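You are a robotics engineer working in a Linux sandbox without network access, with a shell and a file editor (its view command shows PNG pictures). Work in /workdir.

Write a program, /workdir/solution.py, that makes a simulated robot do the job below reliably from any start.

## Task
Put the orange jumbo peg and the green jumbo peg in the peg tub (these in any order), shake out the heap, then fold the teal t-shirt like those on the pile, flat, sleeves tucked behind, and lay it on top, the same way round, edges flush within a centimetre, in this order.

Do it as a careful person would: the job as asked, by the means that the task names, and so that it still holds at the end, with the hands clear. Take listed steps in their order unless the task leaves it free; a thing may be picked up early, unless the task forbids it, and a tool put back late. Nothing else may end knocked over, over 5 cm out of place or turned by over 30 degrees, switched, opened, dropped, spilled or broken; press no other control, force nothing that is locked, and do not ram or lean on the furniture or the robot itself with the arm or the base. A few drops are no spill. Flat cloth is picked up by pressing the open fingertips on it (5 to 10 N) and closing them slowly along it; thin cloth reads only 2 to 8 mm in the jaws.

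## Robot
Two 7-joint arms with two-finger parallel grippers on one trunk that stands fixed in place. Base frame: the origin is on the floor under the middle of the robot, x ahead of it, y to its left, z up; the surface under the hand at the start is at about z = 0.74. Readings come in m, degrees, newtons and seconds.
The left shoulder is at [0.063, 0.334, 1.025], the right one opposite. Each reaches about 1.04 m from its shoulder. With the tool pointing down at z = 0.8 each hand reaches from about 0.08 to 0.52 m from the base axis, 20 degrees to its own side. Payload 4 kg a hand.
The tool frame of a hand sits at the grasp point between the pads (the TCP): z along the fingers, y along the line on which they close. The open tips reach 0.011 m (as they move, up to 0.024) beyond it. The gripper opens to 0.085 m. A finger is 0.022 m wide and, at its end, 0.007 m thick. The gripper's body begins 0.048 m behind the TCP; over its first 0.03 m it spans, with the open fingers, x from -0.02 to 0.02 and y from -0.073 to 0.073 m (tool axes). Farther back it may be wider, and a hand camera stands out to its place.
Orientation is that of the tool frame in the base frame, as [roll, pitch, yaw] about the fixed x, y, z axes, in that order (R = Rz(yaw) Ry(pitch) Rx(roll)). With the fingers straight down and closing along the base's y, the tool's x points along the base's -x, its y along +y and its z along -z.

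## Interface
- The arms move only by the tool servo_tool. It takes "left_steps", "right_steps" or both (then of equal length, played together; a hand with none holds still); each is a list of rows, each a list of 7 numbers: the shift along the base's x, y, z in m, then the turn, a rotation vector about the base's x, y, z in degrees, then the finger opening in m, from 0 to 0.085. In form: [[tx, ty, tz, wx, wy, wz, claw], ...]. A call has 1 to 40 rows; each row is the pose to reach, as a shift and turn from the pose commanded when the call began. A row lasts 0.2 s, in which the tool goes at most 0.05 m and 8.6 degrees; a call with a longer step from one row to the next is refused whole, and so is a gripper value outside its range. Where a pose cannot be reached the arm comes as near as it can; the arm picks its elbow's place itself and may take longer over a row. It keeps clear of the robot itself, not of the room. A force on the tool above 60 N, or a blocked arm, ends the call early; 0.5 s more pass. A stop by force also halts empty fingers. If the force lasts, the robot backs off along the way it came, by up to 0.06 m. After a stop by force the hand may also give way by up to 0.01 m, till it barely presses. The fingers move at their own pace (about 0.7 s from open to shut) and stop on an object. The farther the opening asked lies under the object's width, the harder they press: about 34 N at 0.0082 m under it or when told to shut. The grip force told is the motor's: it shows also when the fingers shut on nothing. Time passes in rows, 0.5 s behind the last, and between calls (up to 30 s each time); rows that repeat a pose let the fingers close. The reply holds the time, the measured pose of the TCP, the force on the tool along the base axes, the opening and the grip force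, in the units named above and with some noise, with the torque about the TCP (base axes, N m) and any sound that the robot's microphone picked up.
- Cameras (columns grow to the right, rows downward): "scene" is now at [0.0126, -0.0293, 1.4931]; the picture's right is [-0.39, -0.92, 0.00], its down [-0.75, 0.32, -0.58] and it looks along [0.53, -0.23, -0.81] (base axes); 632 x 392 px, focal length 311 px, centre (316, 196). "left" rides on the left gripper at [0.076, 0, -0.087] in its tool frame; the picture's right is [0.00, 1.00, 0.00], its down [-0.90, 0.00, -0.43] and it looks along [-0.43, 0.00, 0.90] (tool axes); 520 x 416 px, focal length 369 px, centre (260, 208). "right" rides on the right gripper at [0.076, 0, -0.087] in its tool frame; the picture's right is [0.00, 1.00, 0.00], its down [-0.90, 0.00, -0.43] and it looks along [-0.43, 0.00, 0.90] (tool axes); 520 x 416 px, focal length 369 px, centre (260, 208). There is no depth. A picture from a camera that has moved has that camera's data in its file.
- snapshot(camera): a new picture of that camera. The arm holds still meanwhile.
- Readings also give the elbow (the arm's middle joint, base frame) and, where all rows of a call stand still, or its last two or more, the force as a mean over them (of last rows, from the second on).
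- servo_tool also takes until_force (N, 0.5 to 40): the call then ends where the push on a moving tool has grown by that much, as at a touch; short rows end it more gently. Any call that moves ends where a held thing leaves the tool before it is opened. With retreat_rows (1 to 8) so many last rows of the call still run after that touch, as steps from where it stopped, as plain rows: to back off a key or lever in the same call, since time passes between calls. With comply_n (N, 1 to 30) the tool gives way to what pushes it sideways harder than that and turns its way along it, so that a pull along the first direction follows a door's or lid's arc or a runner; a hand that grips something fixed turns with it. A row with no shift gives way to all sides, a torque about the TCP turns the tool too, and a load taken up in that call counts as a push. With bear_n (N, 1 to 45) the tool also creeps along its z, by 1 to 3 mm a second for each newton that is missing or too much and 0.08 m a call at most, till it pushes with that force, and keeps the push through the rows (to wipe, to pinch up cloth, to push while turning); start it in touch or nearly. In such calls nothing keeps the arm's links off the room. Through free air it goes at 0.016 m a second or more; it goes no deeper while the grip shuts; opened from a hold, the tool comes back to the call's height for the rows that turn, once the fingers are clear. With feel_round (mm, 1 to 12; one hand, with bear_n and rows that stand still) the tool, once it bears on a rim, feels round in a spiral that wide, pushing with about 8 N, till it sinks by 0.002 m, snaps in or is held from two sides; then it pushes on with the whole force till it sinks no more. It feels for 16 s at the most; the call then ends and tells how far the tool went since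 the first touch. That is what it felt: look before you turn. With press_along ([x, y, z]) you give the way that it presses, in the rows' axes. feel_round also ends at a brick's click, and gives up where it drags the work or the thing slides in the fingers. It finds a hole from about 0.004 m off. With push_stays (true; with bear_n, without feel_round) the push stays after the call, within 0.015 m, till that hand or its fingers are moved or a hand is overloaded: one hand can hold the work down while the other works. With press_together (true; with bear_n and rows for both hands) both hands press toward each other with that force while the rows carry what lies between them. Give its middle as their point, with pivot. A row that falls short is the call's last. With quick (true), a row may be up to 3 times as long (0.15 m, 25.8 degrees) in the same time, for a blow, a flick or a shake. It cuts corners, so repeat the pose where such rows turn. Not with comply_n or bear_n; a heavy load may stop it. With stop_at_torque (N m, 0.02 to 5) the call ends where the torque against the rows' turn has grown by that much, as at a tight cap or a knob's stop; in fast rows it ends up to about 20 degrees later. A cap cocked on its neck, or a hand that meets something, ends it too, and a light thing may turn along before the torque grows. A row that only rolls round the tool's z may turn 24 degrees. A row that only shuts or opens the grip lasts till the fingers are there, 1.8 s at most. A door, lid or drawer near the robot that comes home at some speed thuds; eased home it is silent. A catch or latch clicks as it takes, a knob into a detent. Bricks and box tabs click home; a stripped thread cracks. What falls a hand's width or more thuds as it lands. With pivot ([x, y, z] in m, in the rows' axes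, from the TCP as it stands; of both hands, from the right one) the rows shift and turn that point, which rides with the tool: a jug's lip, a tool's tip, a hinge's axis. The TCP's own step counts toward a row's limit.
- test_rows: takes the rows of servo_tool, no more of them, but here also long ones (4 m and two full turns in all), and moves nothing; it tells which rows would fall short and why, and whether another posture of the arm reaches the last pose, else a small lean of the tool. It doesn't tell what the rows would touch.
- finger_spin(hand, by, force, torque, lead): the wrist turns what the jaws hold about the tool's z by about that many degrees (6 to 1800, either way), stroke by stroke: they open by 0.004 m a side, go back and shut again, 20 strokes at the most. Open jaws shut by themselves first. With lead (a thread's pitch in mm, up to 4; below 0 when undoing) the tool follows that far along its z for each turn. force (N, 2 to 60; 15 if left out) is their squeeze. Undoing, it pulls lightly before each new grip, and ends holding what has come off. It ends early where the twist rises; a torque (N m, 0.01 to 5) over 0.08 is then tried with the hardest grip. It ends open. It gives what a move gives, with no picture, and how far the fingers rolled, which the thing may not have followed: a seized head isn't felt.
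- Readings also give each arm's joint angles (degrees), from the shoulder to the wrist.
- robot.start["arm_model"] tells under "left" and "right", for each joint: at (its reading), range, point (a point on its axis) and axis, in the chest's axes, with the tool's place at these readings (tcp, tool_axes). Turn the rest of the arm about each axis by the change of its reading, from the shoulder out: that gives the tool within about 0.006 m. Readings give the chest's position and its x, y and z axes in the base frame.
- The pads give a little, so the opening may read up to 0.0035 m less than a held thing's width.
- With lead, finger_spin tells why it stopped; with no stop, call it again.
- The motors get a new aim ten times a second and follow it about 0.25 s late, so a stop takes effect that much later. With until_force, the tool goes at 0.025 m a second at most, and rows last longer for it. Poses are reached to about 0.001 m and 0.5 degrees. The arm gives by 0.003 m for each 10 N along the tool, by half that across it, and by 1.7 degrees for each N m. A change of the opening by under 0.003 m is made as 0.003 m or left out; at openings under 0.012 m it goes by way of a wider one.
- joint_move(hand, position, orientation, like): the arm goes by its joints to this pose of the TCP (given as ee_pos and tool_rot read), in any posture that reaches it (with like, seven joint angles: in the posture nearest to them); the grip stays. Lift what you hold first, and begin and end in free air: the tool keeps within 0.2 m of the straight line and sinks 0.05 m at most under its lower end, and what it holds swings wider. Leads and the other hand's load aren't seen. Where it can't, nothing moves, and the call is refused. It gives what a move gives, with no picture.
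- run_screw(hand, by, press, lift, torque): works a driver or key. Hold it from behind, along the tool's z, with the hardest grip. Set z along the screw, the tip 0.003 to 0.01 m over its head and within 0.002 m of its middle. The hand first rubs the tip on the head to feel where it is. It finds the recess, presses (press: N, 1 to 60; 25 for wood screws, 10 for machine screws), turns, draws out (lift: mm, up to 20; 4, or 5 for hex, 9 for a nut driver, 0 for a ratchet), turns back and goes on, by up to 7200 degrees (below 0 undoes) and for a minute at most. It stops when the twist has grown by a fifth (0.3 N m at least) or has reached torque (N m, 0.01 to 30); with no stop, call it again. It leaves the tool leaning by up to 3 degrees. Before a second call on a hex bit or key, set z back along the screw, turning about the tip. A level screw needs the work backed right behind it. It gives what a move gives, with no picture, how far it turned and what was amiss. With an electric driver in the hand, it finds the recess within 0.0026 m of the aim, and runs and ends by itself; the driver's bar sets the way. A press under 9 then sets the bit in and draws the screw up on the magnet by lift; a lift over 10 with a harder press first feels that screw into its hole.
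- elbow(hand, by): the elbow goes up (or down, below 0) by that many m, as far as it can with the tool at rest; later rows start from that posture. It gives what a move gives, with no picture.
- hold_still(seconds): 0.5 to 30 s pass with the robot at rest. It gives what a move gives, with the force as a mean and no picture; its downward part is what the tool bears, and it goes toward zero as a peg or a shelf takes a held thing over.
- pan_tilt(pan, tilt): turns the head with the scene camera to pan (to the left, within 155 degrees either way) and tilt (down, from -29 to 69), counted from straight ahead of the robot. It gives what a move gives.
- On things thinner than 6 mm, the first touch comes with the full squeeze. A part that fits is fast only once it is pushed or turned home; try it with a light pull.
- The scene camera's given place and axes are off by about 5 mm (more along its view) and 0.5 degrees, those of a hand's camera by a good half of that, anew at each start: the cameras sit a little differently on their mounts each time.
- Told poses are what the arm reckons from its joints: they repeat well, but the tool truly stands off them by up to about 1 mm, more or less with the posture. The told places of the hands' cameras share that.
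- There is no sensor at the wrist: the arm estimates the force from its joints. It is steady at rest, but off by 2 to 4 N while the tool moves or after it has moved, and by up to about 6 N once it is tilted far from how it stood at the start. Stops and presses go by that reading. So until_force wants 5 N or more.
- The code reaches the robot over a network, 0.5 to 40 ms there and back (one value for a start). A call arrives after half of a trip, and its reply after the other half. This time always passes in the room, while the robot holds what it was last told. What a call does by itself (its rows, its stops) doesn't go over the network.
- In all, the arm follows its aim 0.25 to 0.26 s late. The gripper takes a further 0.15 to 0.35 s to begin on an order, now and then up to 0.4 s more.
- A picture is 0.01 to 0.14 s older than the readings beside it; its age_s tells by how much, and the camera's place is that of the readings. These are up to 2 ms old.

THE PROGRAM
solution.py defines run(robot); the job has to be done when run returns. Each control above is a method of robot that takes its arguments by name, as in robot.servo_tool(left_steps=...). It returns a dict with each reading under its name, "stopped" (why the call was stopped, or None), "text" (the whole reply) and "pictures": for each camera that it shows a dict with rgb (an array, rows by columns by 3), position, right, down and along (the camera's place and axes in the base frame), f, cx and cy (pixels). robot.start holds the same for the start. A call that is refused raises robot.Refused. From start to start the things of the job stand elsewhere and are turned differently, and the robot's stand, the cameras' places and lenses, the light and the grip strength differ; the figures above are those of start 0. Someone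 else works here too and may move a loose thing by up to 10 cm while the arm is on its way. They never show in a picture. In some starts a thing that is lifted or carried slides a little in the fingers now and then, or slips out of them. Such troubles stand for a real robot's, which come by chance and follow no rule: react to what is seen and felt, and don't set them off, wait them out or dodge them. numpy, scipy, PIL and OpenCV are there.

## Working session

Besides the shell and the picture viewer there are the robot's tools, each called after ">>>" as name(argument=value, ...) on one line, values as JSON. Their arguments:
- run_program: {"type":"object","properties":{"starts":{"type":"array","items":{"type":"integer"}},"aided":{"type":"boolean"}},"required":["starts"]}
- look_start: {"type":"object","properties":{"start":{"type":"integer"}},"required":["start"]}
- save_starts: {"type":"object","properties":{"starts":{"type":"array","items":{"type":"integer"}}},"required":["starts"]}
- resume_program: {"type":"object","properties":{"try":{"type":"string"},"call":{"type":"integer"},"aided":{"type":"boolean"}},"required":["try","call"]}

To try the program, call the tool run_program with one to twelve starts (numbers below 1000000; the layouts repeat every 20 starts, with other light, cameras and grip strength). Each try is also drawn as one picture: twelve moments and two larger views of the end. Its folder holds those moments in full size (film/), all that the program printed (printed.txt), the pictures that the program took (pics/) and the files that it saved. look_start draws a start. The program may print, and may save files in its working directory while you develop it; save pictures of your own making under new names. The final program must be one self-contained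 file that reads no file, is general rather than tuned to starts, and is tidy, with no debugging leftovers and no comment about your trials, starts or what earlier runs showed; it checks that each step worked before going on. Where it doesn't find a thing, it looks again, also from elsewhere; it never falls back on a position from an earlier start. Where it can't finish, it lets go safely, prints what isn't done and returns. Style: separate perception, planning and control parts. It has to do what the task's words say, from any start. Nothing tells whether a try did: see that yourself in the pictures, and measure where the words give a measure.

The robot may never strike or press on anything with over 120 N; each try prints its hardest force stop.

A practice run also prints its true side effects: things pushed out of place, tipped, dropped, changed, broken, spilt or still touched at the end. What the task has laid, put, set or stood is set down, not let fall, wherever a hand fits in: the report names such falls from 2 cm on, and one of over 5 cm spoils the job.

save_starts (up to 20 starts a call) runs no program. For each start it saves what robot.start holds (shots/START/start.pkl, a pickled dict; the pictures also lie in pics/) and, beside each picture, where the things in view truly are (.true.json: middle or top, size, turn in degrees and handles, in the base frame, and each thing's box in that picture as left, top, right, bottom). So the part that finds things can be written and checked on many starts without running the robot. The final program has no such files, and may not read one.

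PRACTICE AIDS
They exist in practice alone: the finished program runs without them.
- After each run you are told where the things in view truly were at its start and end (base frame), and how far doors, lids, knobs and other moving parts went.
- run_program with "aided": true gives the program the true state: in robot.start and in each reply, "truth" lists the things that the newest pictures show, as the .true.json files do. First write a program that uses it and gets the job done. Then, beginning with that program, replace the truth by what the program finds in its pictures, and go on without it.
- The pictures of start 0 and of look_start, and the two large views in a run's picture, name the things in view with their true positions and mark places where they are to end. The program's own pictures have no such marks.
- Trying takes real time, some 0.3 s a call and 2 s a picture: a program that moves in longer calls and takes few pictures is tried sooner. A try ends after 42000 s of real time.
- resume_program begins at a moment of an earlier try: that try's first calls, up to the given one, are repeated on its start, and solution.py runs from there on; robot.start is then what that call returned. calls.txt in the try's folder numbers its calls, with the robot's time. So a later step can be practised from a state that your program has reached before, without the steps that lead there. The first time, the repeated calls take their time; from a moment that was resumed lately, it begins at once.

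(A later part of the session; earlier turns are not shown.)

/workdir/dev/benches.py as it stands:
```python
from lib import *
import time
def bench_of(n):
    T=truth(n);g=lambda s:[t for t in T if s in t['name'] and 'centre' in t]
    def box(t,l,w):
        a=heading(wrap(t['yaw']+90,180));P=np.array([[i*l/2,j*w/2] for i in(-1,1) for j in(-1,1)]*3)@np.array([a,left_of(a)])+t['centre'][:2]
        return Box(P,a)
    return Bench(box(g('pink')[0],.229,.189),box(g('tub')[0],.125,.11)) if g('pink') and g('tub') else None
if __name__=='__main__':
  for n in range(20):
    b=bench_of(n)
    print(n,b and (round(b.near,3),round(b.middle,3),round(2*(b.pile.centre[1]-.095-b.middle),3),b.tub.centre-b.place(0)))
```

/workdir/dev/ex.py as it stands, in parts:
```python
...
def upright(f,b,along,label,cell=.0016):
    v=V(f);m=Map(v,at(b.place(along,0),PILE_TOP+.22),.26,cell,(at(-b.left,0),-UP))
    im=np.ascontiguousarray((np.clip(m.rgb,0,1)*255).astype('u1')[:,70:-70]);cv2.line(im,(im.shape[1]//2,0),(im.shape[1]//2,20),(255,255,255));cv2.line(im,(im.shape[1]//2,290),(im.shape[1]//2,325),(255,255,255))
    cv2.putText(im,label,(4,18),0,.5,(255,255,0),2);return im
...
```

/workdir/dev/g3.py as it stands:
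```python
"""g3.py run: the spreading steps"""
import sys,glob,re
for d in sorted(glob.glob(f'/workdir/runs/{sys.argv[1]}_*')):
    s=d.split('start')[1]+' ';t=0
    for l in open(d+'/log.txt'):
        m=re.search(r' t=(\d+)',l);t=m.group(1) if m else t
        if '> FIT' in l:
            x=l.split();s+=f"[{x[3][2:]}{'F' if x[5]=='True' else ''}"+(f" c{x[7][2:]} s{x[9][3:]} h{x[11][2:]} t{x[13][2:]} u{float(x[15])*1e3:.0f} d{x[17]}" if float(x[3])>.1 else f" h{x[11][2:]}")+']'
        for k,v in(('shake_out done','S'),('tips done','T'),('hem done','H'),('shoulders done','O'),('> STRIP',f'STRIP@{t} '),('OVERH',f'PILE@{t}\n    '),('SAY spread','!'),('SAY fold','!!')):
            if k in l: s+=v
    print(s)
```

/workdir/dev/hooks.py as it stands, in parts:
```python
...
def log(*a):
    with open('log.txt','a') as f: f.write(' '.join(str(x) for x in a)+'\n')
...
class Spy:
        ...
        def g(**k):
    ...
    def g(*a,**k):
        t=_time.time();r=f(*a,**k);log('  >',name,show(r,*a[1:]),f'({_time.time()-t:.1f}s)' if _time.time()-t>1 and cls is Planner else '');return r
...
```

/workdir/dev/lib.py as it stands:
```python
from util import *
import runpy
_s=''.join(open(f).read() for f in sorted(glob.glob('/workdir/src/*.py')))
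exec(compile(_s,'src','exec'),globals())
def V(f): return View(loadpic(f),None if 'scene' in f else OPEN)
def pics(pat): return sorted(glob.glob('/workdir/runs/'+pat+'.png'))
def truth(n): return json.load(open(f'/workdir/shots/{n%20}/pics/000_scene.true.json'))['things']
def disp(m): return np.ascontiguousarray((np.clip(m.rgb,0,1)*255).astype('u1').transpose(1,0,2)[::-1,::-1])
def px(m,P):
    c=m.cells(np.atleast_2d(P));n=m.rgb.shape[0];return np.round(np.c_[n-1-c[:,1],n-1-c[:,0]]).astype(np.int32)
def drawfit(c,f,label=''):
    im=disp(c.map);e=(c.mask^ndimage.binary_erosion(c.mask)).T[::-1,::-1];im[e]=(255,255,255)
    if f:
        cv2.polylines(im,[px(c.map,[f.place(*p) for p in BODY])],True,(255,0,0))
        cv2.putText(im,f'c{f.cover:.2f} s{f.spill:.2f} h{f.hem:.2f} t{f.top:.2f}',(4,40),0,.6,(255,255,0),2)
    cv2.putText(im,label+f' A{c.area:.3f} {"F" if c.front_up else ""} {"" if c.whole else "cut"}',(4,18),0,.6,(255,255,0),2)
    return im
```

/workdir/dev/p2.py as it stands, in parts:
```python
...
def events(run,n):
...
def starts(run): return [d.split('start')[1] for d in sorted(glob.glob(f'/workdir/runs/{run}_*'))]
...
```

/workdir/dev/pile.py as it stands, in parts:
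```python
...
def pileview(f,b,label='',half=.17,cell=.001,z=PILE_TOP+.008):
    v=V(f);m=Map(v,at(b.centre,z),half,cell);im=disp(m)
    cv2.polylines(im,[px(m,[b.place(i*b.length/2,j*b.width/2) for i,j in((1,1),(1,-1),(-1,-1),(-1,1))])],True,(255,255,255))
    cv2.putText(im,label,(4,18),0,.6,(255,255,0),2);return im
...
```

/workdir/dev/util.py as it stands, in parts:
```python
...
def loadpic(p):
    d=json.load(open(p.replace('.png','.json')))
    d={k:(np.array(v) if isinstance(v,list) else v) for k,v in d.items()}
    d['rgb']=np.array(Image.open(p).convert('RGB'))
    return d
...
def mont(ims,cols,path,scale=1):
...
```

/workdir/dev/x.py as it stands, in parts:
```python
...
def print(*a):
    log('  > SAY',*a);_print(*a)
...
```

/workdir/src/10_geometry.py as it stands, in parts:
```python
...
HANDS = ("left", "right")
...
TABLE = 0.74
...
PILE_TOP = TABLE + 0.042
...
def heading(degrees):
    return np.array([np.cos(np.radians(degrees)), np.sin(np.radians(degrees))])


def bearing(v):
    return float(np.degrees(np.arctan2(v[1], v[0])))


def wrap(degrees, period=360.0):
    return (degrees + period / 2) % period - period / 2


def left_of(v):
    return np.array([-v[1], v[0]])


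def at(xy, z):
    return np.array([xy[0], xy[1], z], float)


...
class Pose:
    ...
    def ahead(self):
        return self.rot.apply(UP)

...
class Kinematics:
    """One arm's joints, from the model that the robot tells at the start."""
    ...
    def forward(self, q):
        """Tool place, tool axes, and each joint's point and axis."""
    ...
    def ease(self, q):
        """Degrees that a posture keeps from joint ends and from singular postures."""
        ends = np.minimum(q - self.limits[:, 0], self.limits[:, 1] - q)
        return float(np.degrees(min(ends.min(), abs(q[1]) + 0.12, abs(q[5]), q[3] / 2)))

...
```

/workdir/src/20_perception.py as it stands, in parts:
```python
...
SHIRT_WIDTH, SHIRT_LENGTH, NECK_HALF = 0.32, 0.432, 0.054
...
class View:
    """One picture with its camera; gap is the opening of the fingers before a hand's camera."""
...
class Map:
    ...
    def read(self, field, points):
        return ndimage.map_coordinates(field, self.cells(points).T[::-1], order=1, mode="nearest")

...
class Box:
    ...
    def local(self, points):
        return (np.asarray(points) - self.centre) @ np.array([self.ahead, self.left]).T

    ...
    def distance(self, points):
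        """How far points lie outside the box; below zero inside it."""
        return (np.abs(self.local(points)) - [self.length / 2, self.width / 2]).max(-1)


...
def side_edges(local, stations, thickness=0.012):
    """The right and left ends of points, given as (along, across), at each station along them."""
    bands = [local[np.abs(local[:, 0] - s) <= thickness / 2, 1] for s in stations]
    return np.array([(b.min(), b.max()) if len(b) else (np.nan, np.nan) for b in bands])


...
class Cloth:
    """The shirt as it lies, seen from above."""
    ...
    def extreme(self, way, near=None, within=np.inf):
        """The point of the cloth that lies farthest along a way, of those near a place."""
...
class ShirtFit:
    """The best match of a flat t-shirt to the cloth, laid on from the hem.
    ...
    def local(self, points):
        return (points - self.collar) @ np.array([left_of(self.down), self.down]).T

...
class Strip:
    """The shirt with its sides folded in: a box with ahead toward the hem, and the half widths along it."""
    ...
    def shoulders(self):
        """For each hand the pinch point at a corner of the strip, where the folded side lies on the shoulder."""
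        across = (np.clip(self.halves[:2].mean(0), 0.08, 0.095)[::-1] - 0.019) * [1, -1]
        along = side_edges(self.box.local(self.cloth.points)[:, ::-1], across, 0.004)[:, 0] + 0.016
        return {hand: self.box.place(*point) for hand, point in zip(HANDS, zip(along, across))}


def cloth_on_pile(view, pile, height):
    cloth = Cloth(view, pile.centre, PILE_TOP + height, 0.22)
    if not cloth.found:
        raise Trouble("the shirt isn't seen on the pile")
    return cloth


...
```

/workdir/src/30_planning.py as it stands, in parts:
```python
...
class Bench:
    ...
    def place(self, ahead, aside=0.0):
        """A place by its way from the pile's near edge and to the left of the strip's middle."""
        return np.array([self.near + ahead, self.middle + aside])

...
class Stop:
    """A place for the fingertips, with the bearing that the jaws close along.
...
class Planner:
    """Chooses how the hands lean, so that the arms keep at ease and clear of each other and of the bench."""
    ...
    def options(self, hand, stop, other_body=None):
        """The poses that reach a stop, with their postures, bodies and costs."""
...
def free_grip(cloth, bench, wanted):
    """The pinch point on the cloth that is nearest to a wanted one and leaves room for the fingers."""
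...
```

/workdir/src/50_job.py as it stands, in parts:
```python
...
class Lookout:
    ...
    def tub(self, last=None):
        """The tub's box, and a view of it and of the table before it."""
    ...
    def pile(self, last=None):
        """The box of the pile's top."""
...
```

View /workdir/view/a.png

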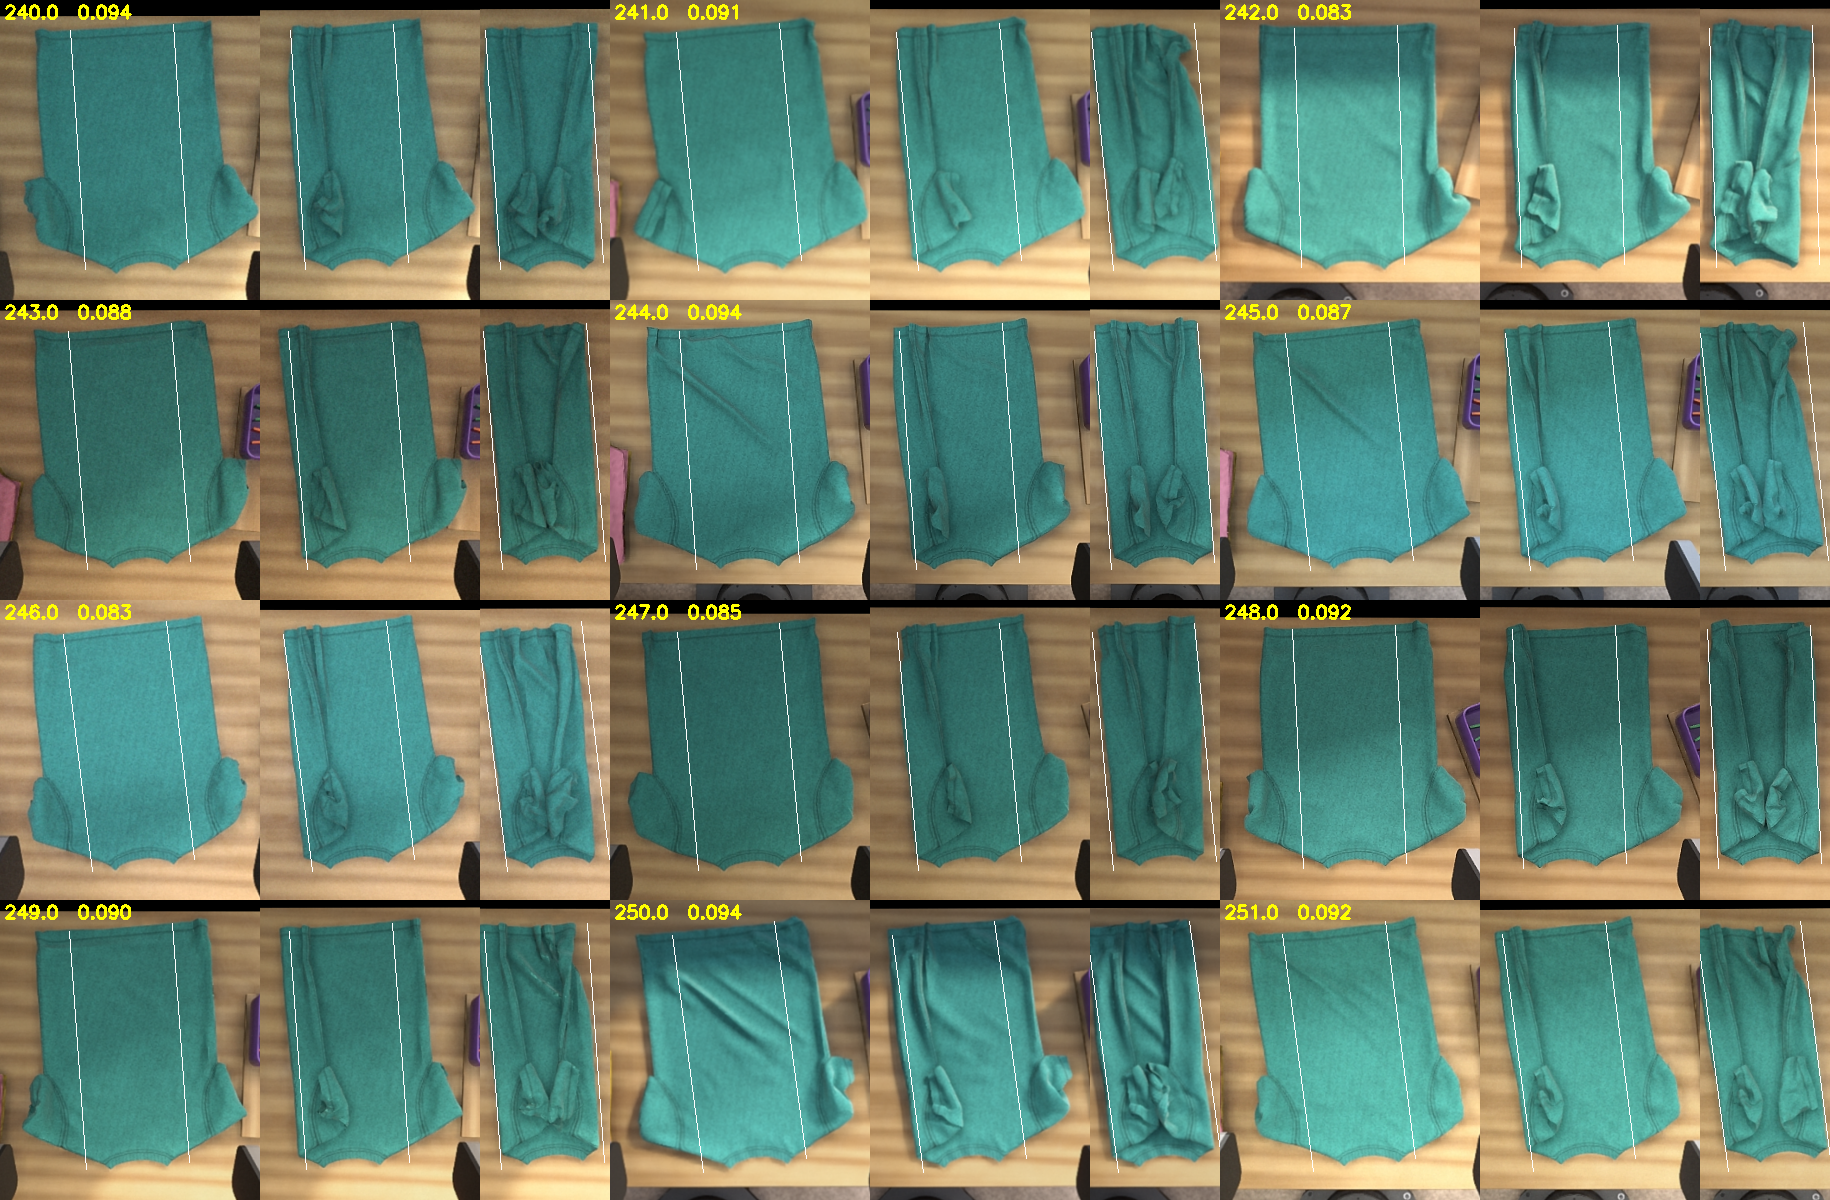

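```bash
cd /workdir/dev; cat > s4.py <<'EOF'
"""s4.py run: side folds: jaws twist and leans from the joint angles in the logs"""
from p2 import *
import pickle
start=pickle.load(open('/workdir/shots/19/start.pkl','rb'));K={h[0]:Kinematics(start,h) for h in HANDS}
run=sys.argv[1]
for n in starts(run):
    L=open(f'/workdir/runs/{run}_start{n}/log.txt').read().split('\n')
    for i,l in enumerate(L):
        if '> STRIP' in l:
            j=max(k for k in range(i) if '> FIT' in L[k]);seg=L[j:i];down=float(L[j].split('down ')[1].split()[0])
            for side,k in zip((1,-1),[k for k,x in enumerate(seg) if 'bear_n' in x]):
                inward=at(-side*heading(down+90),0);dn=at(heading(down),0);o=[]
                for a in(1,2):
                    s=''
                    for kk in (k,k+3):
                        x=seg[kk+a];h=x.split()[0];q=np.radians([int(v) for v in re.findall(r'-?\d+',x.split(' q ')[1])]);p,ax,_,_=K[h].forward(q)
                        F=eval(x.split('F ')[1].split(' gap')[0])
                        s+=f' tw {wrap(bearing(ax[:,1])-down-90,180):4.0f} in {np.degrees(np.arctan2(ax[:,2]@inward,-ax[2,2])):4.0f} dn {np.degrees(np.arctan2(ax[:,2]@dn,-ax[2,2])):4.0f} g {float(x.split("gap")[1].split()[0])*1e3:4.1f} Fz {F[2]:4.1f};'
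                    o.append((p[0],h+s))
                print(n,side,' || '.join(x[1] for x in sorted(o)))
EOF
python3 s4.py 022
```

```text
240 1 l tw    0 in    0 dn    5 g  3.6 Fz  6.8; tw   -0 in   -1 dn   -1 g  3.6 Fz -0.3; || r tw    1 in    0 dn    4 g  3.2 Fz  6.9; tw   -1 in  -30 dn   -0 g  3.2 Fz  0.6;
240 -1 l tw  -46 in  -15 dn   15 g  6.1 Fz  7.9; tw  -49 in  -29 dn   -1 g  3.6 Fz  1.2; || r tw   -0 in    0 dn   15 g  2.3 Fz  6.3; tw   -1 in  -15 dn   -1 g  2.3 Fz  2.3;
241 1 l tw    0 in    1 dn    1 g  6.0 Fz  7.6; tw   -0 in   -1 dn   -1 g  5.5 Fz  0.2; || r tw    0 in    0 dn   10 g  4.8 Fz  7.5; tw    0 in  -31 dn   -0 g  2.8 Fz  4.1;
241 -1 r tw   -0 in   -0 dn   -0 g  3.7 Fz  7.6; tw   -0 in  -30 dn    1 g  3.7 Fz  1.1; || l tw  -44 in  -23 dn   23 g  2.8 Fz  7.9; tw  -54 in  -45 dn    1 g  2.8 Fz  4.0;
242 1 l tw    1 in    0 dn    5 g  7.3 Fz  6.9; tw    0 in   -0 dn   15 g  3.6 Fz  0.5; || r tw    1 in    0 dn   15 g  5.3 Fz  7.1; tw    4 in  -22 dn   21 g  2.6 Fz  5.0;
242 -1 l tw  -65 in  -24 dn   12 g  5.9 Fz  8.4; tw  -65 in  -14 dn    6 g  4.0 Fz  3.1; || r tw    1 in    1 dn   11 g  2.6 Fz  7.8; tw   -2 in  -11 dn   11 g  2.6 Fz  4.1;
243 1 r tw   -1 in    0 dn    5 g  6.9 Fz  7.5; tw   -0 in  -31 dn    0 g  4.8 Fz  2.0; || l tw    0 in    0 dn    6 g  2.8 Fz  7.2; tw   -1 in    0 dn   14 g  2.8 Fz  2.8;
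243 -1 l tw  -30 in   -8 dn   13 g  5.2 Fz  7.0; tw  -34 in  -28 dn    8 g  5.2 Fz -0.1; || r tw    1 in    0 dn   16 g  3.2 Fz  6.7; tw   -0 in  -16 dn   -0 g  3.2 Fz  2.5;
244 1 r tw   -0 in    0 dn    5 g  8.8 Fz  6.5; tw   -0 in  -29 dn   -0 g  8.0 Fz  0.1; || l tw   -1 in    1 dn    5 g  3.2 Fz  6.5; tw    2 in  -12 dn   11 g  3.2 Fz -0.3;
244 -1 r tw    1 in    0 dn   -0 g  4.8 Fz  7.3; tw   -0 in  -15 dn   -0 g  4.8 Fz -0.4; || l tw    0 in    1 dn   15 g  3.2 Fz  7.1; tw   -0 in  -31 dn   -0 g  3.2 Fz  2.1;
245 1 r tw    0 in   -0 dn   -0 g  8.0 Fz  6.9; tw    0 in  -30 dn   -0 g  4.9 Fz  1.3; || l tw   -0 in   -0 dn   -0 g  6.6 Fz  6.0; tw    4 in  -23 dn   21 g  2.8 Fz  0.9;
245 -1 r tw    1 in    1 dn   -0 g  7.7 Fz  6.7; tw    1 in  -15 dn   -0 g  4.6 Fz  0.3; || l tw  -30 in  -17 dn   27 g  7.7 Fz  6.6; tw  -34 in  -29 dn    8 g  3.2 Fz  5.0;
246 1 l tw   -0 in    2 dn    1 g  4.8 Fz  7.7; tw   -1 in   -1 dn   -1 g  4.4 Fz -0.2; || r tw   -0 in    1 dn    4 g  3.3 Fz  9.0; tw   -2 in  -31 dn   -1 g  3.3 Fz  2.5;
246 -1 l tw  -46 in  -20 dn   18 g  6.3 Fz  7.9; tw  -50 in  -30 dn   -0 g  5.2 Fz -0.5; || r tw   -0 in    1 dn   10 g  3.3 Fz  8.2; tw   -0 in  -30 dn   -0 g  3.3 Fz  3.1;
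247 1 l tw   -1 in   -0 dn    0 g  8.0 Fz  7.0; tw   -0 in   -0 dn    1 g  4.4 Fz -0.1; || r tw   -0 in   -0 dn    5 g  3.2 Fz  7.0; tw   -1 in  -30 dn   -0 g  3.2 Fz  3.2;
247 -1 l tw  -30 in  -13 dn   22 g  7.6 Fz  6.9; tw  -35 in  -29 dn    7 g  7.2 Fz  0.3; || r tw   -1 in   -0 dn   11 g  3.2 Fz  6.7; tw    0 in  -29 dn   -0 g  3.2 Fz -1.3;
248 1 r tw   -1 in    0 dn    5 g  3.6 Fz  7.3; tw   -1 in  -30 dn   -1 g  3.6 Fz -1.3; || l tw    1 in    0 dn    5 g  2.9 Fz  8.6; tw    1 in  -10 dn   10 g  2.9 Fz  2.2;
248 -1 l tw   -0 in   -0 dn   10 g  8.3 Fz  6.9; tw    0 in  -29 dn   -0 g  5.2 Fz  1.9; || r tw   -0 in    0 dn   21 g  3.9 Fz  6.7; tw   -1 in  -11 dn   10 g  3.6 Fz  2.4;
249 1 r tw    0 in    0 dn    5 g  3.5 Fz  6.7; tw   -0 in  -30 dn    1 g  3.5 Fz  0.8; || l tw   -0 in   -0 dn    0 g  3.2 Fz  7.4; tw    1 in  -11 dn   11 g  3.2 Fz  1.4;
249 -1 r tw   -1 in   -1 dn   -1 g  4.1 Fz  7.1; tw   -0 in  -14 dn    1 g  4.1 Fz -0.4; || l tw  -31 in  -14 dn   23 g  3.2 Fz  7.0; tw  -35 in  -29 dn    8 g  2.9 Fz  3.4;
250 1 r tw    1 in   -1 dn   11 g  4.3 Fz  7.9; tw    0 in  -30 dn   -0 g  4.1 Fz -0.2; || l tw  -15 in    6 dn   20 g  3.6 Fz  8.5; tw  -15 in    7 dn   30 g  3.6 Fz  5.2;
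250 -1 l tw  -29 in  -16 dn   28 g  4.1 Fz  6.3; tw  -33 in  -29 dn    8 g  3.6 Fz  1.8; || r tw    1 in    1 dn   25 g  3.1 Fz  7.0; tw    1 in    0 dn   29 g  3.1 Fz  3.9;
251 1 r tw    0 in   -0 dn   11 g  6.0 Fz  7.5; tw    1 in  -30 dn   -1 g  6.0 Fz  1.2; || l tw    0 in    1 dn   10 g  5.2 Fz  7.5; tw   -0 in   -1 dn   15 g  3.2 Fz  0.4;
251 -1 r tw   -0 in    0 dn    0 g  3.2 Fz  6.7; tw   -1 in  -15 dn   -0 g  3.2 Fz  1.9; || l tw  -30 in  -14 dn   23 g  3.2 Fz  7.0; tw  -33 in  -29 dn    8 g  3.2 Fz  2.3;
```

```bash
cd /workdir/dev; cat > u.py <<'EOF'
"""u.py run starts: hang, last lower half, first and last upper half"""
from p2 import *
run=sys.argv[1];ims=[]
for n in sys.argv[2].split(','):
    E=events(run,n);b=[e[2] for e in E if e[2] is not None][0]
    H=[e for e in E if e[0].startswith('PIC H')][0];k=H[3];fs=H[4]
    lo=[f for f in fs[k+1:k+4] if 'right' in f];up=[e[1] for e in E if e[0].startswith('upper_half')]
    lo=[e[1] for e in E if e[0].startswith('lower_half')] or lo[:1]
    row=[cv2.resize(upright(H[1],b,.063,n),(170,300)),pileview(lo[-1],b,'low',half=.15,cell=.001,z=PILE_TOP+.006)]
    row+=[pileview(up[0],b,'up',half=.15,cell=.001,z=PILE_TOP+.015) if up else row[1]*0]
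    ims.append(np.hstack([r[:300] for r in row]))
mont(ims,2,'/workdir/view/a.png',1)
EOF
python3 u.py 022 241,251,244,248,243,245,240,250; cd ..; for n in 240 241 242 243 244 245 246 247 248 249 250 251; do echo -n "$n"; grep -A6 "> STRIP" runs/022_start$n/log.txt | grep "> track" | tail -1 | cut -c1-170; done; grep -h "^pile" runs/022_*/log.txt
```

```text
240  > track (0.81, {'l': [20, 20, 20, 28, 22, 20, 22, 20, 20, 28, 28, 36, 28, 20, 22], 'r': [25, 25, 25, 27, 27, 25, 25, 25, 25, 27, 32, 38, 38, 38, 32]}) 
241  > track (0.65, {'l': [20, 20, 20, 22, 22, 20, 22, 20, 20, 28, 28, 36, 28, 20, 22], 'r': [25, 25, 25, 27, 27, 25, 25, 25, 25, 27, 32, 38, 38, 38, 32]}) 
242  > track (0.75, {'l': [20, 20, 22, 36, 22, 20, 20, 22, 22, 22, 28, 36, 28, 20, 22], 'r': [25, 25, 25, 27, 32, 25, 25, 25, 25, 27, 32, 38, 38, 32, 27]}) 
243  > track (0.65, {'l': [20, 20, 20, 22, 22, 20, 22, 20, 22, 22, 28, 28, 22, 20, 22], 'r': [25, 25, 25, 27, 25, 25, 25, 27, 25, 27, 32, 38, 38, 38, 32]}) 
244  > track (0.78, {'l': [20, 20, 20, 22, 28, 22, 20, 28, 28, 22, 28, 36, 28, 20, 22], 'r': [25, 25, 25, 27, 38, 32, 27, 25, 25, 27, 32, 32, 27, 25, 25]}) 
245  > track (0.62, {'l': [20, 20, 20, 22, 22, 20, 20, 22, 22, 22, 28, 36, 28, 20, 22], 'r': [25, 25, 25, 27, 32, 27, 25, 25, 25, 27, 32, 38, 38, 32, 27]}) 
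246  > track (0.8, {'l': [20, 20, 20, 28, 22, 20, 22, 20, 20, 28, 28, 36, 28, 20, 22], 'r': [25, 25, 25, 27, 25, 25, 25, 27, 25, 27, 32, 38, 38, 38, 32]}) 
247  > track (0.73, {'l': [20, 20, 20, 28, 22, 20, 22, 20, 20, 28, 28, 36, 28, 20, 22], 'r': [25, 25, 25, 27, 27, 25, 25, 25, 25, 27, 32, 38, 38, 38, 32]}) 
248  > track (0.67, {'l': [20, 20, 20, 22, 22, 20, 28, 22, 22, 22, 28, 36, 28, 20, 22], 'r': [25, 25, 25, 27, 32, 27, 25, 25, 25, 27, 32, 38, 38, 32, 27]}) 
249  > track (0.63, {'l': [20, 20, 20, 22, 22, 20, 22, 20, 20, 22, 28, 36, 28, 20, 22], 'r': [25, 25, 25, 27, 27, 25, 25, 25, 25, 27, 32, 38, 38, 32, 27]}) 
250  > track (0.89, {'l': [20, 20, 22, 36, 28, 22, 20, 22, 20, 22, 28, 36, 28, 20, 22], 'r': [25, 25, 25, 32, 38, 32, 25, 25, 25, 27, 32, 27, 27, 25, 27]}) 
251  > track (0.94, {'l': [20, 20, 20, 22, 28, 22, 20, 22, 20, 22, 28, 36, 28, 20, 22], 'r': [25, 25, 25, 27, 46, 38, 32, 27, 27, 25, 25, 25, 25, 27, 32]}) 
pile [0.398 0.173] 3.82 0.2305 0.1859
pile [0.399 0.181] 2.15 0.2287 0.1844
pile [0.49  0.117] 3.55 0.2311 0.1849
pile [0.406 0.147] -5.53 0.2306 0.1861
pile [0.445 0.331] 2.04 0.2346 0.1889
pile [0.458 0.204] 1.16 0.2295 0.1852
pile [0.395 0.129] 1.71 0.2349 0.1905
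pile [0.399 0.18 ] 1.68 0.2334 0.1888
pile [0.393 0.282] 1.92 0.2307 0.1856
pile [0.399 0.245] 2.22 0.2315 0.1865
pile [0.551 0.174] 5.92 0.2332 0.1872
pile [0.513 0.327] 7.84 0.2278 0.1837
```

View /workdir/view/a.png

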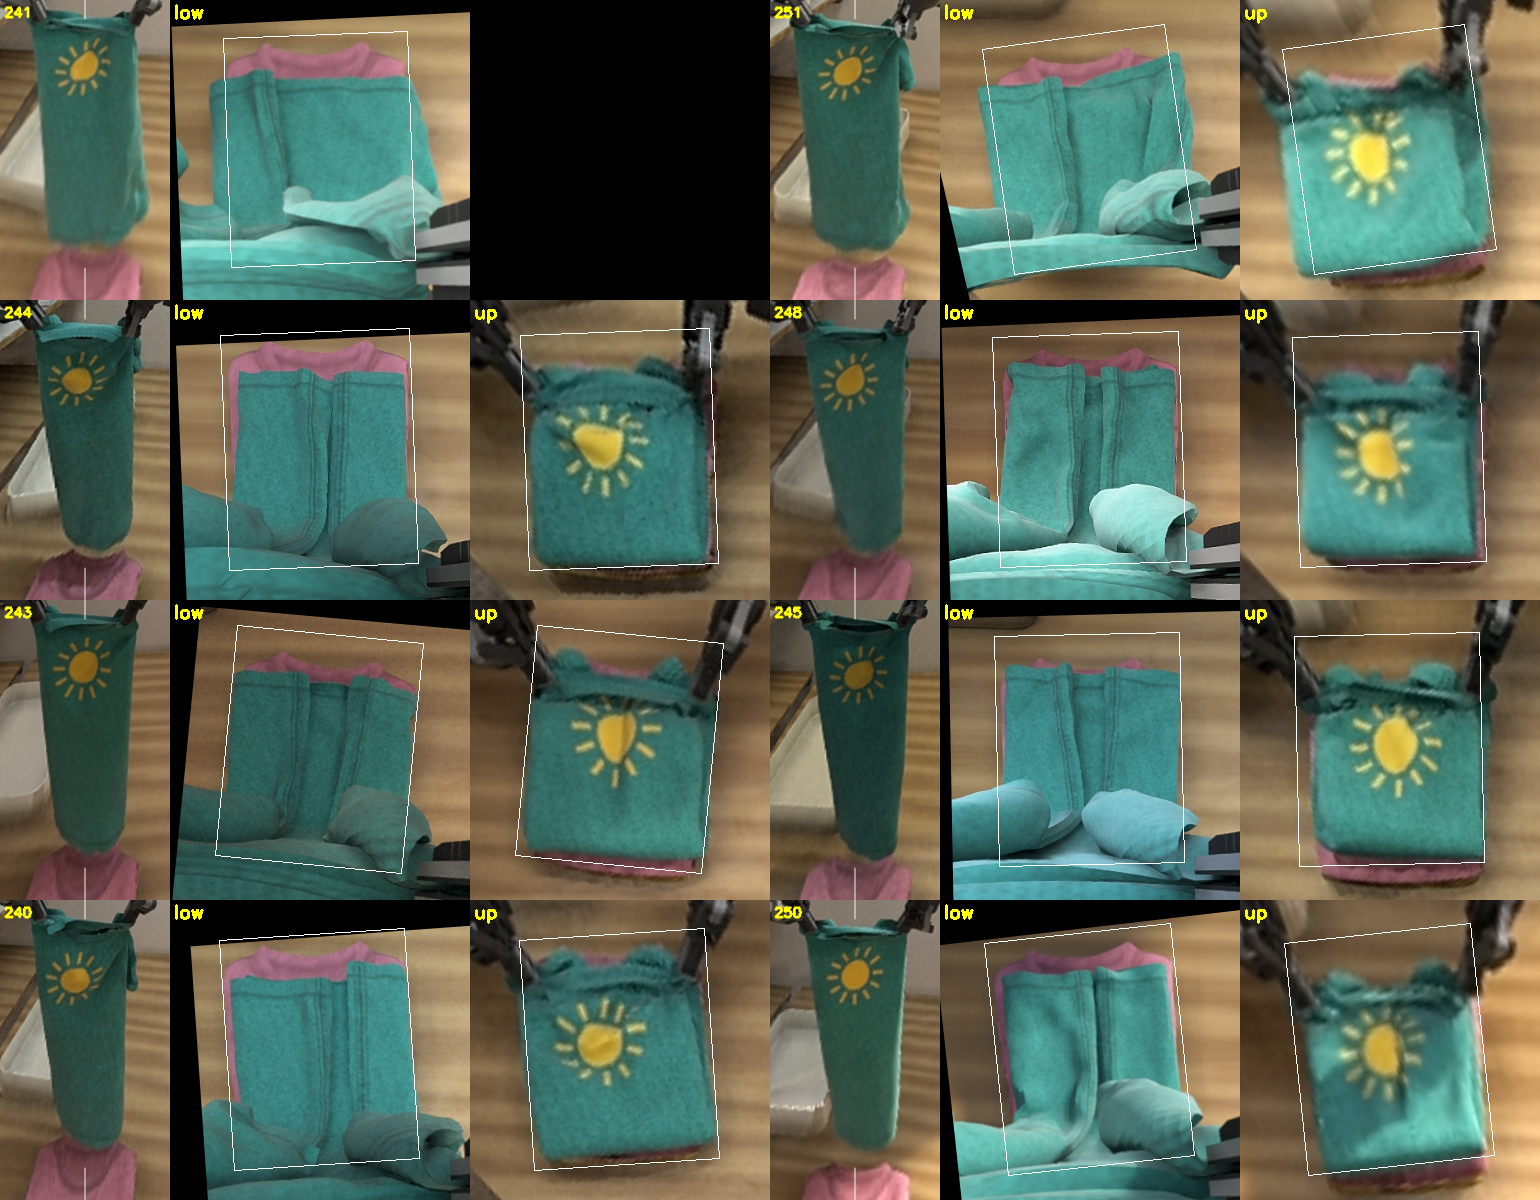

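```bash
cd /workdir/dev; cat > u2.py <<'EOF'
"""u2.py run: widths along the laying"""
from p2 import *
run=sys.argv[1]
for n in starts(run):
    s=n
    for l,f,b,k,fs,tr in events(run,n):
        if l.startswith('STRIP'):
            v=V(f);st=Strip(Cloth(v,v.position[:2]+[.07,0]),[1,0]);g=st.shoulders()
            s+=f" strip {2e3*st.halves.mean():.0f} top {(st.halves[:2].mean(0)*1e3).round()} span {1e3*np.linalg.norm(g['left']-g['right']):.0f}"
            if 'neck' in tr:
                nk=np.array(eval(tr.split('neck ')[1].split(']')[0]+']'))[:2]
                s+=' from neck '+str([((st.box.local(g[h])-st.box.local(nk))*1e3).round().astype(int).tolist() for h in HANDS])
        if l.startswith('lower_half'):
            v=View(loadpic(f),0.003);P=b.local(cloth_on_pile(v,b,.006).points);s+=f' low {1e3*np.diff(side_edges(P,(0,.018,.036))).mean():.0f}'
        if l.startswith('OVERH'):
            P=b.local(cloth_on_pile(V(f),b,.008).points);s+=f' packet {(1e3*np.diff(side_edges(P,(-.08,-.04,0,.04,.07))).ravel()).round().astype(int)}\n   '
    print(s.rstrip())
EOF
python3 u2.py 022
```

```text
240 strip 189 top [90. 88.] span 140 from neck [[22, 84], [6, -55]] low 174 low 175 low 175 packet [180 181 183 184 181]
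241 strip 182 top [90. 96.] span 147 from neck [[22, 74], [14, -73]]
242 strip 165 top [79. 77.] span 123 from neck [[23, 79], [9, -43]] low 172 packet [165 166 169 167 163]
243 strip 176 top [84. 89.] span 135 from neck [[25, 70], [15, -64]] low 178 low 180 packet [182 180 183 183 181]
244 strip 187 top [90. 91.] span 144 from neck [[19, 71], [16, -73]] low 170 low 169 low 166 packet [172 172 174 174 178]
245 strip 174 top [90. 89.] span 141 from neck [[23, 80], [15, -61]] low 170 low 173 packet [168 170 172 174 178]
246 strip 165 top [80. 82.] span 125 from neck [[21, 81], [6, -43]] low 163 low 159 packet [166 168 170 170 166]
247 strip 170 top [79. 80.] span 122 from neck [[19, 71], [9, -51]] low 171 low 166 packet [170 168 166 168 176]
248 strip 185 top [88. 92.] span 143 from neck [[19, 72], [15, -70]] low 168 packet [176 172 170 176 186]
249 strip 179 top [85. 93.] span 140 from neck [[22, 77], [14, -63]] low 157 low 155 packet [174 176 174 170 174]
250 strip 188 top [94. 91.] span 146 from neck [[18, 77], [11, -70]] low 168 low 165 packet [168 169 170 173 177]
251 strip 185 top [87. 97.] span 146 from neck [[32, 86], [4, -58]] low 206 packet [191 198 204 203 202]
```

```bash
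cd /workdir; python3 - <<'EOF'
import re
for n in (248,):
    last=(0,0);row=[]
    for l in open(f'/workdir/runs/022_start{n}/log.txt'):
        m=re.search(r'^#\d+ (\w+) (\d+)(.*)t=([\d.]+) real=(\d+)',l)
        if m:
            t=(float(m[4]),int(m[5]));k=m[1][0]+('B' if 'bear' in m[3] else 'Q' if 'quick' in m[3] else 'U' if 'until' in m[3] else '')
            if t[0]>90: row.append(f'{k}{t[0]-last[0]:.1f}/{t[1]-last[1]}')
            last=t
        elif l.startswith('  > ') and 'track' not in l and 'stretch' not in l and row:
            print(' '.join(row),'>>',l[4:24].strip(),last);row=[]
EOF
cd dev; python3 g3.py 022
```

```text
j4.4/4 j3.9/4 s1.3/9 sB5.1/113 s4.1/116 sQ2.3/64 s4.4/116 j4.3/127 >> trailing_tip (array( (117.1, 655)
j6.5/189 s1.5/43 sB4.7/155 s1.5/39 j2.8/73 s4.6/123 sQ2.3/55 s4.4/104 j4.1/97 >> trailing_tip (array( (149.5, 1533)
j6.6/166 s1.3/35 sB4.5/138 s4.0/131 sU2.6/76 sQ1.9/45 s5.2/159 s1.1/34 s2.1/41 s1.3/1 j2.7/3 s1.3/1 j5.0/4 >> shake_out done (189.1, 2367)
j4.1/3 j4.1/5 j3.6/3 >> FIT area 0.092 front (200.9, 2378)
j4.4/5 j4.0/3 j3.1/3 s1.8/23 sB6.3/221 s4.1/145 sU1.6/52 sQ2.0/67 s5.7/188 s1.9/41 s1.9/26 s1.5/1 j2.8/3 s1.5/1 j3.4/2 >> lay_by_tips done (246.9, 3159)
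j4.1/4 >> FIT area 0.103 front (251.0, 3163)
j4.9/5 j2.9/2 j3.1/2 s1.8/18 sB9.5/257 s3.5/133 sQ2.4/68 p1.1/25 >> front_on True (280.2, 3673)
s8.1/278 s1.1/25 s2.1/18 s1.7/1 j3.2/3 s1.7/2 j7.3/6 >> lay_by_hem done (305.4, 4006)
j4.1/4 j1.1/1 >> FIT area 0.120 front (310.6, 4011)
j5.0/6 j7.4/6 j4.1/3 s1.5/12 sB5.1/123 s4.1/108 sU0.8/16 sQ2.3/61 >> front_on False (340.9, 4346)
s5.9/156 s1.3/31 s2.0/29 s1.3/1 j3.3/3 s1.5/1 j3.4/3 >> lay_by_hem done (359.6, 4570)
j4.1/4 >> FIT area 0.137 front (363.7, 4574)
j5.6/7 j4.4/3 j3.8/3 s1.4/10 sB9.2/280 s2.5/96 s1.3/41 s1.7/35 s1.5/1 j3.5/3 s1.6/1 j2.7/3 j4.1/3 j5.2/6 j4.6/4 j3.0/3 s1.8/22 sB10.2/409 s2.9/117 s1.3/51 s1.7/41 s1.7/3 j3.5/3 s1.7/1 j3.9/4 j2.5/2 j2.6/3 p1.5/2 >> GAUGE [-0.    -0.002 (455.1, 5731)
j3.9/3 >> STRIP [ 0.563 -0.038 (459.0, 5734)
j4.3/5 j5.8/5 j6.2/5 s1.3/13 sB5.5/186 s3.2/103 sU0.9/26 s2.7/86 >> PIC H scene (488.9, 6163)
s2.7/87 s3.6/126 >> lower_half [0.084 0. (495.2, 6376)
s3.3/178 >> upper_half [ 0.001 - (498.5, 6554)
s0.8/55 >> upper_half [ 0.    - (499.3, 6609)
s0.7/54 >> upper_half [ 0.    - (500.0, 6663)
s0.8/57 s1.3/72 s1.9/76 s1.5/2 j3.4/3 s1.7/2 j3.1/3 >> OVERHANG misfit 0.01 (513.7, 6878)
j2.5/3 >> SAY folding the shir (516.2, 6881)
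p1.5/2 j2.7/4 >> FIT area 0.043 front (520.4, 6887)
j3.5/4 s1.3/22 sB5.3/221 s4.2/166 sQ2.2/77 s4.3/152 j4.3/170 >> trailing_tip (array( (545.5, 7699)
j2.9/108 s1.3/45 sB8.8/323 s1.7/63 j2.7/79 s3.9/99 sQ2.8/61 s4.5/110 j4.1/99 >> trailing_tip (array( (578.2, 8686)
j2.8/69 s1.3/41 sB9.1/325 s1.7/62 j2.9/93 s4.0/110 sQ2.4/67 s4.4/141 j4.4/139 >> trailing_tip (array( (611.2, 9733)
j5.4/162 s1.3/35 sB4.1/110 s4.1/111 sU3.3/91 sQ1.9/45 s5.2/130 s1.6/32 s1.9/16 s1.5/1 j6.5/6 s1.5/2 j3.8/3 >> shake_out done (653.3, 10477)
j4.8/3 j2.4/3 >> FIT area 0.075 front (660.5, 10483)
240 [027 h46]S[091F h64]T[104 c74 s04 h93 t38 u107 d-167]H[129 c92 s03 h95 t41 u20 d93]H[144 c98 s26 h96 t76 u-10 d4]STRIP@464 PILE@546
    
241 [027 h45]S[091 h59]T[098 h92]H[117 c84 s02 h78 t56 u39 d90]H[142 c98 s22 h92 t79 u-9 d5]STRIP@480 !![034 h51]S[105 c76 s42 h71 t35 u53 d116]
242 [027 h46]S[093 h63]T[106 c75 s04 h94 t39 u107 d-169]H[137 c96 s11 h93 t74 u-0 d92]H[140 c97 s15 h94 t77 u-6 d1]STRIP@462 PILE@517
    !![041F h63]S[090 h60]
243 [028 h41]S[104 c73 s02 h94 t37 u106 d-177]H[123 c87 s02 h92 t63 u40 d4]O[130 c94 s03 h94 t68 u0 d5]H[137 c97 s08 h97 t68 u-2 d5]H[138 c97 s07 h95 t68 u-1 d5]STRIP@489 PILE@551
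    !![047F h64]S[089 h63]
244 [030 h42]S[062 h81]T[094 h88]H[104 c76 s02 h82 t51 u75 d88]![065 h70]S[102F c75 s34 h68 t38 u31 d111]T[108 c76 s05 h96 t36 u103 d-179]H[113 c82 s02 h90 t36 u59 d89]H[137 c96 s10 h87 t79 u-2 d4]STRIP@735 PILE@809
    !![047F h66]
245 [029 h41]S[109 c77 s03 h94 t37 u93 d-164]H[110 c80 s03 h94 t55 u74 d92]H[136 c96 s09 h92 t72 u-2 d6]STRIP@404 PILE@469
    !![043F h63]S[045 h43]T[106F c78 s02 h85 t74 u84 d-83]
246 [026 h45]S[101 c72 s03 h92 t78 u104 d-165]H[134 c94 s06 h79 t81 u-0 d94]H[138 c97 s11 h93 t75 u-3 d7]STRIP@416 PILE@487
    !![041F h62]S[075 h65]T[056 h51]
247 [029 h41]S[072F h82]T[091 h73]T[101 c72 s03 h94 t37 u115 d-178]H[127 c88 s02 h90 t47 u28 d4]H[127 c89 s03 h94 t55 u33 d3]O[134 c95 s09 h87 t67 u-4 d7]H[142 c97 s17 h94 t69 u-7 d6]STRIP@617 PILE@684
    !![042F h62]
248 [026 h45]S[092F h61]T[103 c72 s02 h94 t39 u121 d-175]H[120 c86 s02 h89 t54 u43 d89]H[137 c96 s12 h89 t73 u-3 d3]STRIP@459 PILE@513
    !![043F h58]S[075F h69]
249 [029 h41]S[072F h69]T[120 c85 s02 h70 t72 u24 d-70]T[090F h61]T[105 c75 s02 h94 t43 u101 d-178]H[118 c85 s02 h96 t57 u56 d90]H[137 c97 s11 h94 t75 u-4 d4]STRIP@617 PILE@685
    
250 [030 h42]S[087 h57]T[106 c74 s02 h87 t39 u98 d-163]H[122 c88 s02 h88 t50 u29 d93]H[137 c96 s11 h88 t81 u-2 d7]STRIP@446 PILE@513
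    !![045F h65]S[113F c78 s04 h95 t36 u89 d-162]
251 [026 h46]S[081F h66]T[060 h71]T[061 h77]T[103 c76 s02 h88 t39 u90 d-172]H[125 c90 s01 h89 t54 u32 d91]H[132 c94 s10 h88 t74 u1 d7]STRIP@606 PILE@664
    !![049F h59]
```

```bash
cd /workdir/dev; cat > s5.py <<'EOF'
"""s5.py run: stances for the second side fold"""
from p2 import *
from benches import bench_of
import pickle
start=pickle.load(open('/workdir/shots/19/start.pkl','rb'));K={h:Kinematics(start,h) for h in HANDS};P=Planner(K)
run=sys.argv[1]
for n in starts(run):
    P.bench=bench_of(int(n))
    if P.bench is None: print(n,'no bench');continue
    for l,f,b,k,fs,tr in events(run,n):
        if l.startswith('FIT'): last=(f,k)
        if l.startswith('STRIP'):
            v=V(last[0]);c=Cloth(v,v.position[:2]+[.07,0]);fit=ShirtFit(c);cloth=Cloth(V(fs[last[1]+1]),fit.place(0,.21));side=-1
            outward = side * left_of(fit.down)
            sleeve = cloth.extreme(outward, fit.place(side * 0.2, 0.12), 0.09) - 0.02 * outward
            corner = cloth.extreme(outward, fit.place(side * 0.16, SHIRT_LENGTH - 0.035), 0.02) - 0.014 * outward
            s=n+f' d{bearing(fit.down):.0f}'
            for g in (sleeve,corner):
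                g=free_grip(cloth,P.bench,g);s+=f' | {g.round(2)}'
                for tw in (0,-15,-30):
                    o=P.options('left',Stop(at(g,TABLE+.005),bearing(outward)+tw,True))
                    if o:
                        o=min(o,key=lambda x:x[3]);s+=f' tw{tw}: l{np.degrees(np.arccos(-o[0].ahead[2])):.0f} e{K["left"].ease(o[1]):.0f} c{o[3]:.1f}'
                    else: s+=f' tw{tw}: none'
            print(s)
EOF
python3 s5.py 022
```

```text
240 d4 | [ 0.44 -0.35] tw0: l45 e14 c1.4 tw-15: l25 e18 c0.6 tw-30: l20 e20 c0.5 | [ 0.74 -0.27] tw0: none tw-15: l45 e15 c1.0 tw-30: l40 e18 c0.9
241 d5 | [ 0.44 -0.32] tw0: l25 e15 c0.7 tw-15: l15 e16 c0.4 tw-30: l15 e20 c0.4 | [ 0.73 -0.23] tw0: l55 e13 c1.6 tw-15: l40 e18 c0.9 tw-30: l35 e20 c0.8
242 d2 | [ 0.49 -0.4 ] tw0: none tw-15: l45 e16 c1.1 tw-30: l30 e14 c0.8 | [ 0.78 -0.34] tw0: none tw-15: none tw-30: l55 e9 c2.4
243 no bench
244 d4 | [ 0.44 -0.13] tw0: lnan e36 c0.1 tw-15: lnan e36 c0.1 tw-30: l0 e36 c0.0 | [ 0.72 -0.07] tw0: l15 e16 c0.4 tw-15: l15 e19 c0.4 tw-30: l15 e20 c0.3
245 d6 | [ 0.44 -0.27] tw0: l5 e17 c0.2 tw-15: l5 e18 c0.2 tw-30: l5 e20 c0.2 | [ 0.74 -0.19] tw0: l45 e15 c1.1 tw-15: l35 e18 c0.8 tw-30: l30 e18 c0.6
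246 d7 | [ 0.47 -0.39] tw0: none tw-15: l50 e15 c1.2 tw-30: l30 e16 c0.7 | [ 0.73 -0.31] tw0: none tw-15: l55 e7 c2.9 tw-30: l50 e18 c1.1
247 d5 | [ 0.49 -0.34] tw0: l45 e12 c1.7 tw-15: l25 e16 c0.6 tw-30: l20 e17 c0.5 | [ 0.73 -0.27] tw0: none tw-15: l50 e17 c1.2 tw-30: l40 e17 c0.9
248 d3 | [ 0.46 -0.22] tw0: l0 e22 c0.1 tw-15: lnan e22 c0.1 tw-30: lnan e22 c0.1 | [ 0.73 -0.16] tw0: l30 e15 c0.8 tw-15: l25 e16 c0.6 tw-30: l25 e19 c0.5
249 d4 | [ 0.43 -0.24] tw0: l0 e22 c0.1 tw-15: l0 e22 c0.1 tw-30: l0 e22 c0.1 | [ 0.73 -0.18] tw0: l35 e15 c0.8 tw-15: l30 e19 c0.7 tw-30: l25 e17 c0.5
250 d8 | [ 0.61 -0.32] tw0: none tw-15: l40 e16 c1.0 tw-30: l30 e16 c0.7 | [ 0.85 -0.24] tw0: none tw-15: none tw-30: l55 e11 c2.0
251 d7 | [ 0.52 -0.16] tw0: l0 e24 c0.1 tw-15: lnan e24 c0.1 tw-30: lnan e24 c0.0 | [ 0.79 -0.09] tw0: l35 e18 c0.8 tw-15: l30 e20 c0.7 tw-30: l25 e17 c0.5/workdir/dev/s5.py:23: RuntimeWarning: invalid value encountered in arccos
  o=min(o,key=lambda x:x[3]);s+=f' tw{tw}: l{np.degrees(np.arccos(-o[0].ahead[2])):.0f} e{K["left"].ease(o[1]):.0f} c{o[3]:.1f}'
```

```bash
cd /workdir/dev; python3 benches.py; cat > s6.py <<'EOF'
from p2 import *
from benches import bench_of
run=sys.argv[1]
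for n in starts(run):
    B=bench_of(int(n))
    if B is None: continue
    for l,f,b,k,fs,tr in events(run,n):
        if l.startswith('FIT'): last=(f,k)
        if l.startswith('STRIP'):
            v=V(last[0]);c=Cloth(v,v.position[:2]+[.07,0]);fit=ShirtFit(c)
            print(n,'width %.3f'%B.width,'collar off',((fit.collar-B.place(max(0,.33-B.near),-.02))*1e3).round(),'to pile %.3f tub %.3f'%(B.pile.distance(c.points).min(),B.tub.distance(c.points).min()),'sleeves',(1e3*np.percentile(fit.local(c.points)[:,0],[100,0])).round())
EOF
python3 s6.py 022
```

```text
0 (np.float64(0.284), np.float64(-0.151), np.float64(0.462), array([ 0.289, -0.286]))
1 (np.float64(0.282), np.float64(-0.119), np.float64(0.413), array([ 0.295, -0.262]))
2 (np.float64(0.376), np.float64(-0.214), np.float64(0.462), array([ 0.304, -0.286]))
3 None
4 (np.float64(0.332), np.float64(0.036), np.float64(0.402), array([ 0.309, -0.256]))
5 (np.float64(0.342), np.float64(-0.091), np.float64(0.408), array([ 0.302, -0.259]))
6 (np.float64(0.282), np.float64(-0.215), np.float64(0.502), array([ 0.283, -0.306]))
7 (np.float64(0.282), np.float64(-0.159), np.float64(0.49), array([ 0.29, -0.3 ]))
8 (np.float64(0.283), np.float64(-0.027), np.float64(0.426), array([ 0.282, -0.268]))
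9 (np.float64(0.288), np.float64(-0.063), np.float64(0.43), array([ 0.283, -0.271]))
10 (np.float64(0.434), np.float64(-0.138), np.float64(0.438), array([ 0.291, -0.275]))
11 (np.float64(0.397), np.float64(0.011), np.float64(0.446), array([ 0.299, -0.278]))
12 (np.float64(0.34), np.float64(-0.208), np.float64(0.475), array([ 0.286, -0.293]))
13 (np.float64(0.463), np.float64(-0.022), np.float64(0.488), array([ 0.255, -0.299]))
14 (np.float64(0.432), np.float64(-0.212), np.float64(0.496), array([ 0.286, -0.303]))
15 (np.float64(0.43), np.float64(-0.014), np.float64(0.42), array([ 0.302, -0.265]))
16 (np.float64(0.383), np.float64(-0.098), np.float64(0.471), array([ 0.305, -0.291]))
17 (np.float64(0.382), np.float64(-0.215), np.float64(0.502), array([ 0.312, -0.307]))
18 (np.float64(0.333), np.float64(-0.084), np.float64(0.442), array([ 0.299, -0.277]))
19 (np.float64(0.243), np.float64(-0.176), np.float64(0.52), array([ 0.289, -0.315]))
240 width 0.463 collar off [7. 6.] to pile 0.041 tub 0.026 sleeves [ 197. -223.]
241 width 0.414 collar off [ 8. -3.] to pile 0.018 tub 0.005 sleeves [ 204. -217.]
242 width 0.463 collar off [ 3. 17.] to pile 0.035 tub 0.052 sleeves [ 195. -212.]
244 width 0.403 collar off [ 4. 13.] to pile 0.000 tub 0.046 sleeves [ 201. -198.]
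245 width 0.408 collar off [-1.  3.] to pile 0.014 tub 0.041 sleeves [ 200. -202.]
246 width 0.502 collar off [ 1. -1.] to pile 0.063 tub 0.043 sleeves [ 197. -199.]
247 width 0.491 collar off [ 4. -8.] to pile 0.053 tub 0.051 sleeves [ 210. -196.]
248 width 0.426 collar off [ 5. -1.] to pile 0.034 tub 0.026 sleeves [ 197. -202.]
249 width 0.431 collar off [-1.  3.] to pile 0.024 tub 0.030 sleeves [ 203. -200.]
250 width 0.440 collar off [  5. -12.] to pile 0.037 tub 0.029 sleeves [ 199. -197.]
251 width 0.447 collar off [-3. -2.] to pile 0.043 tub 0.058 sleeves [ 186. -188.]
```

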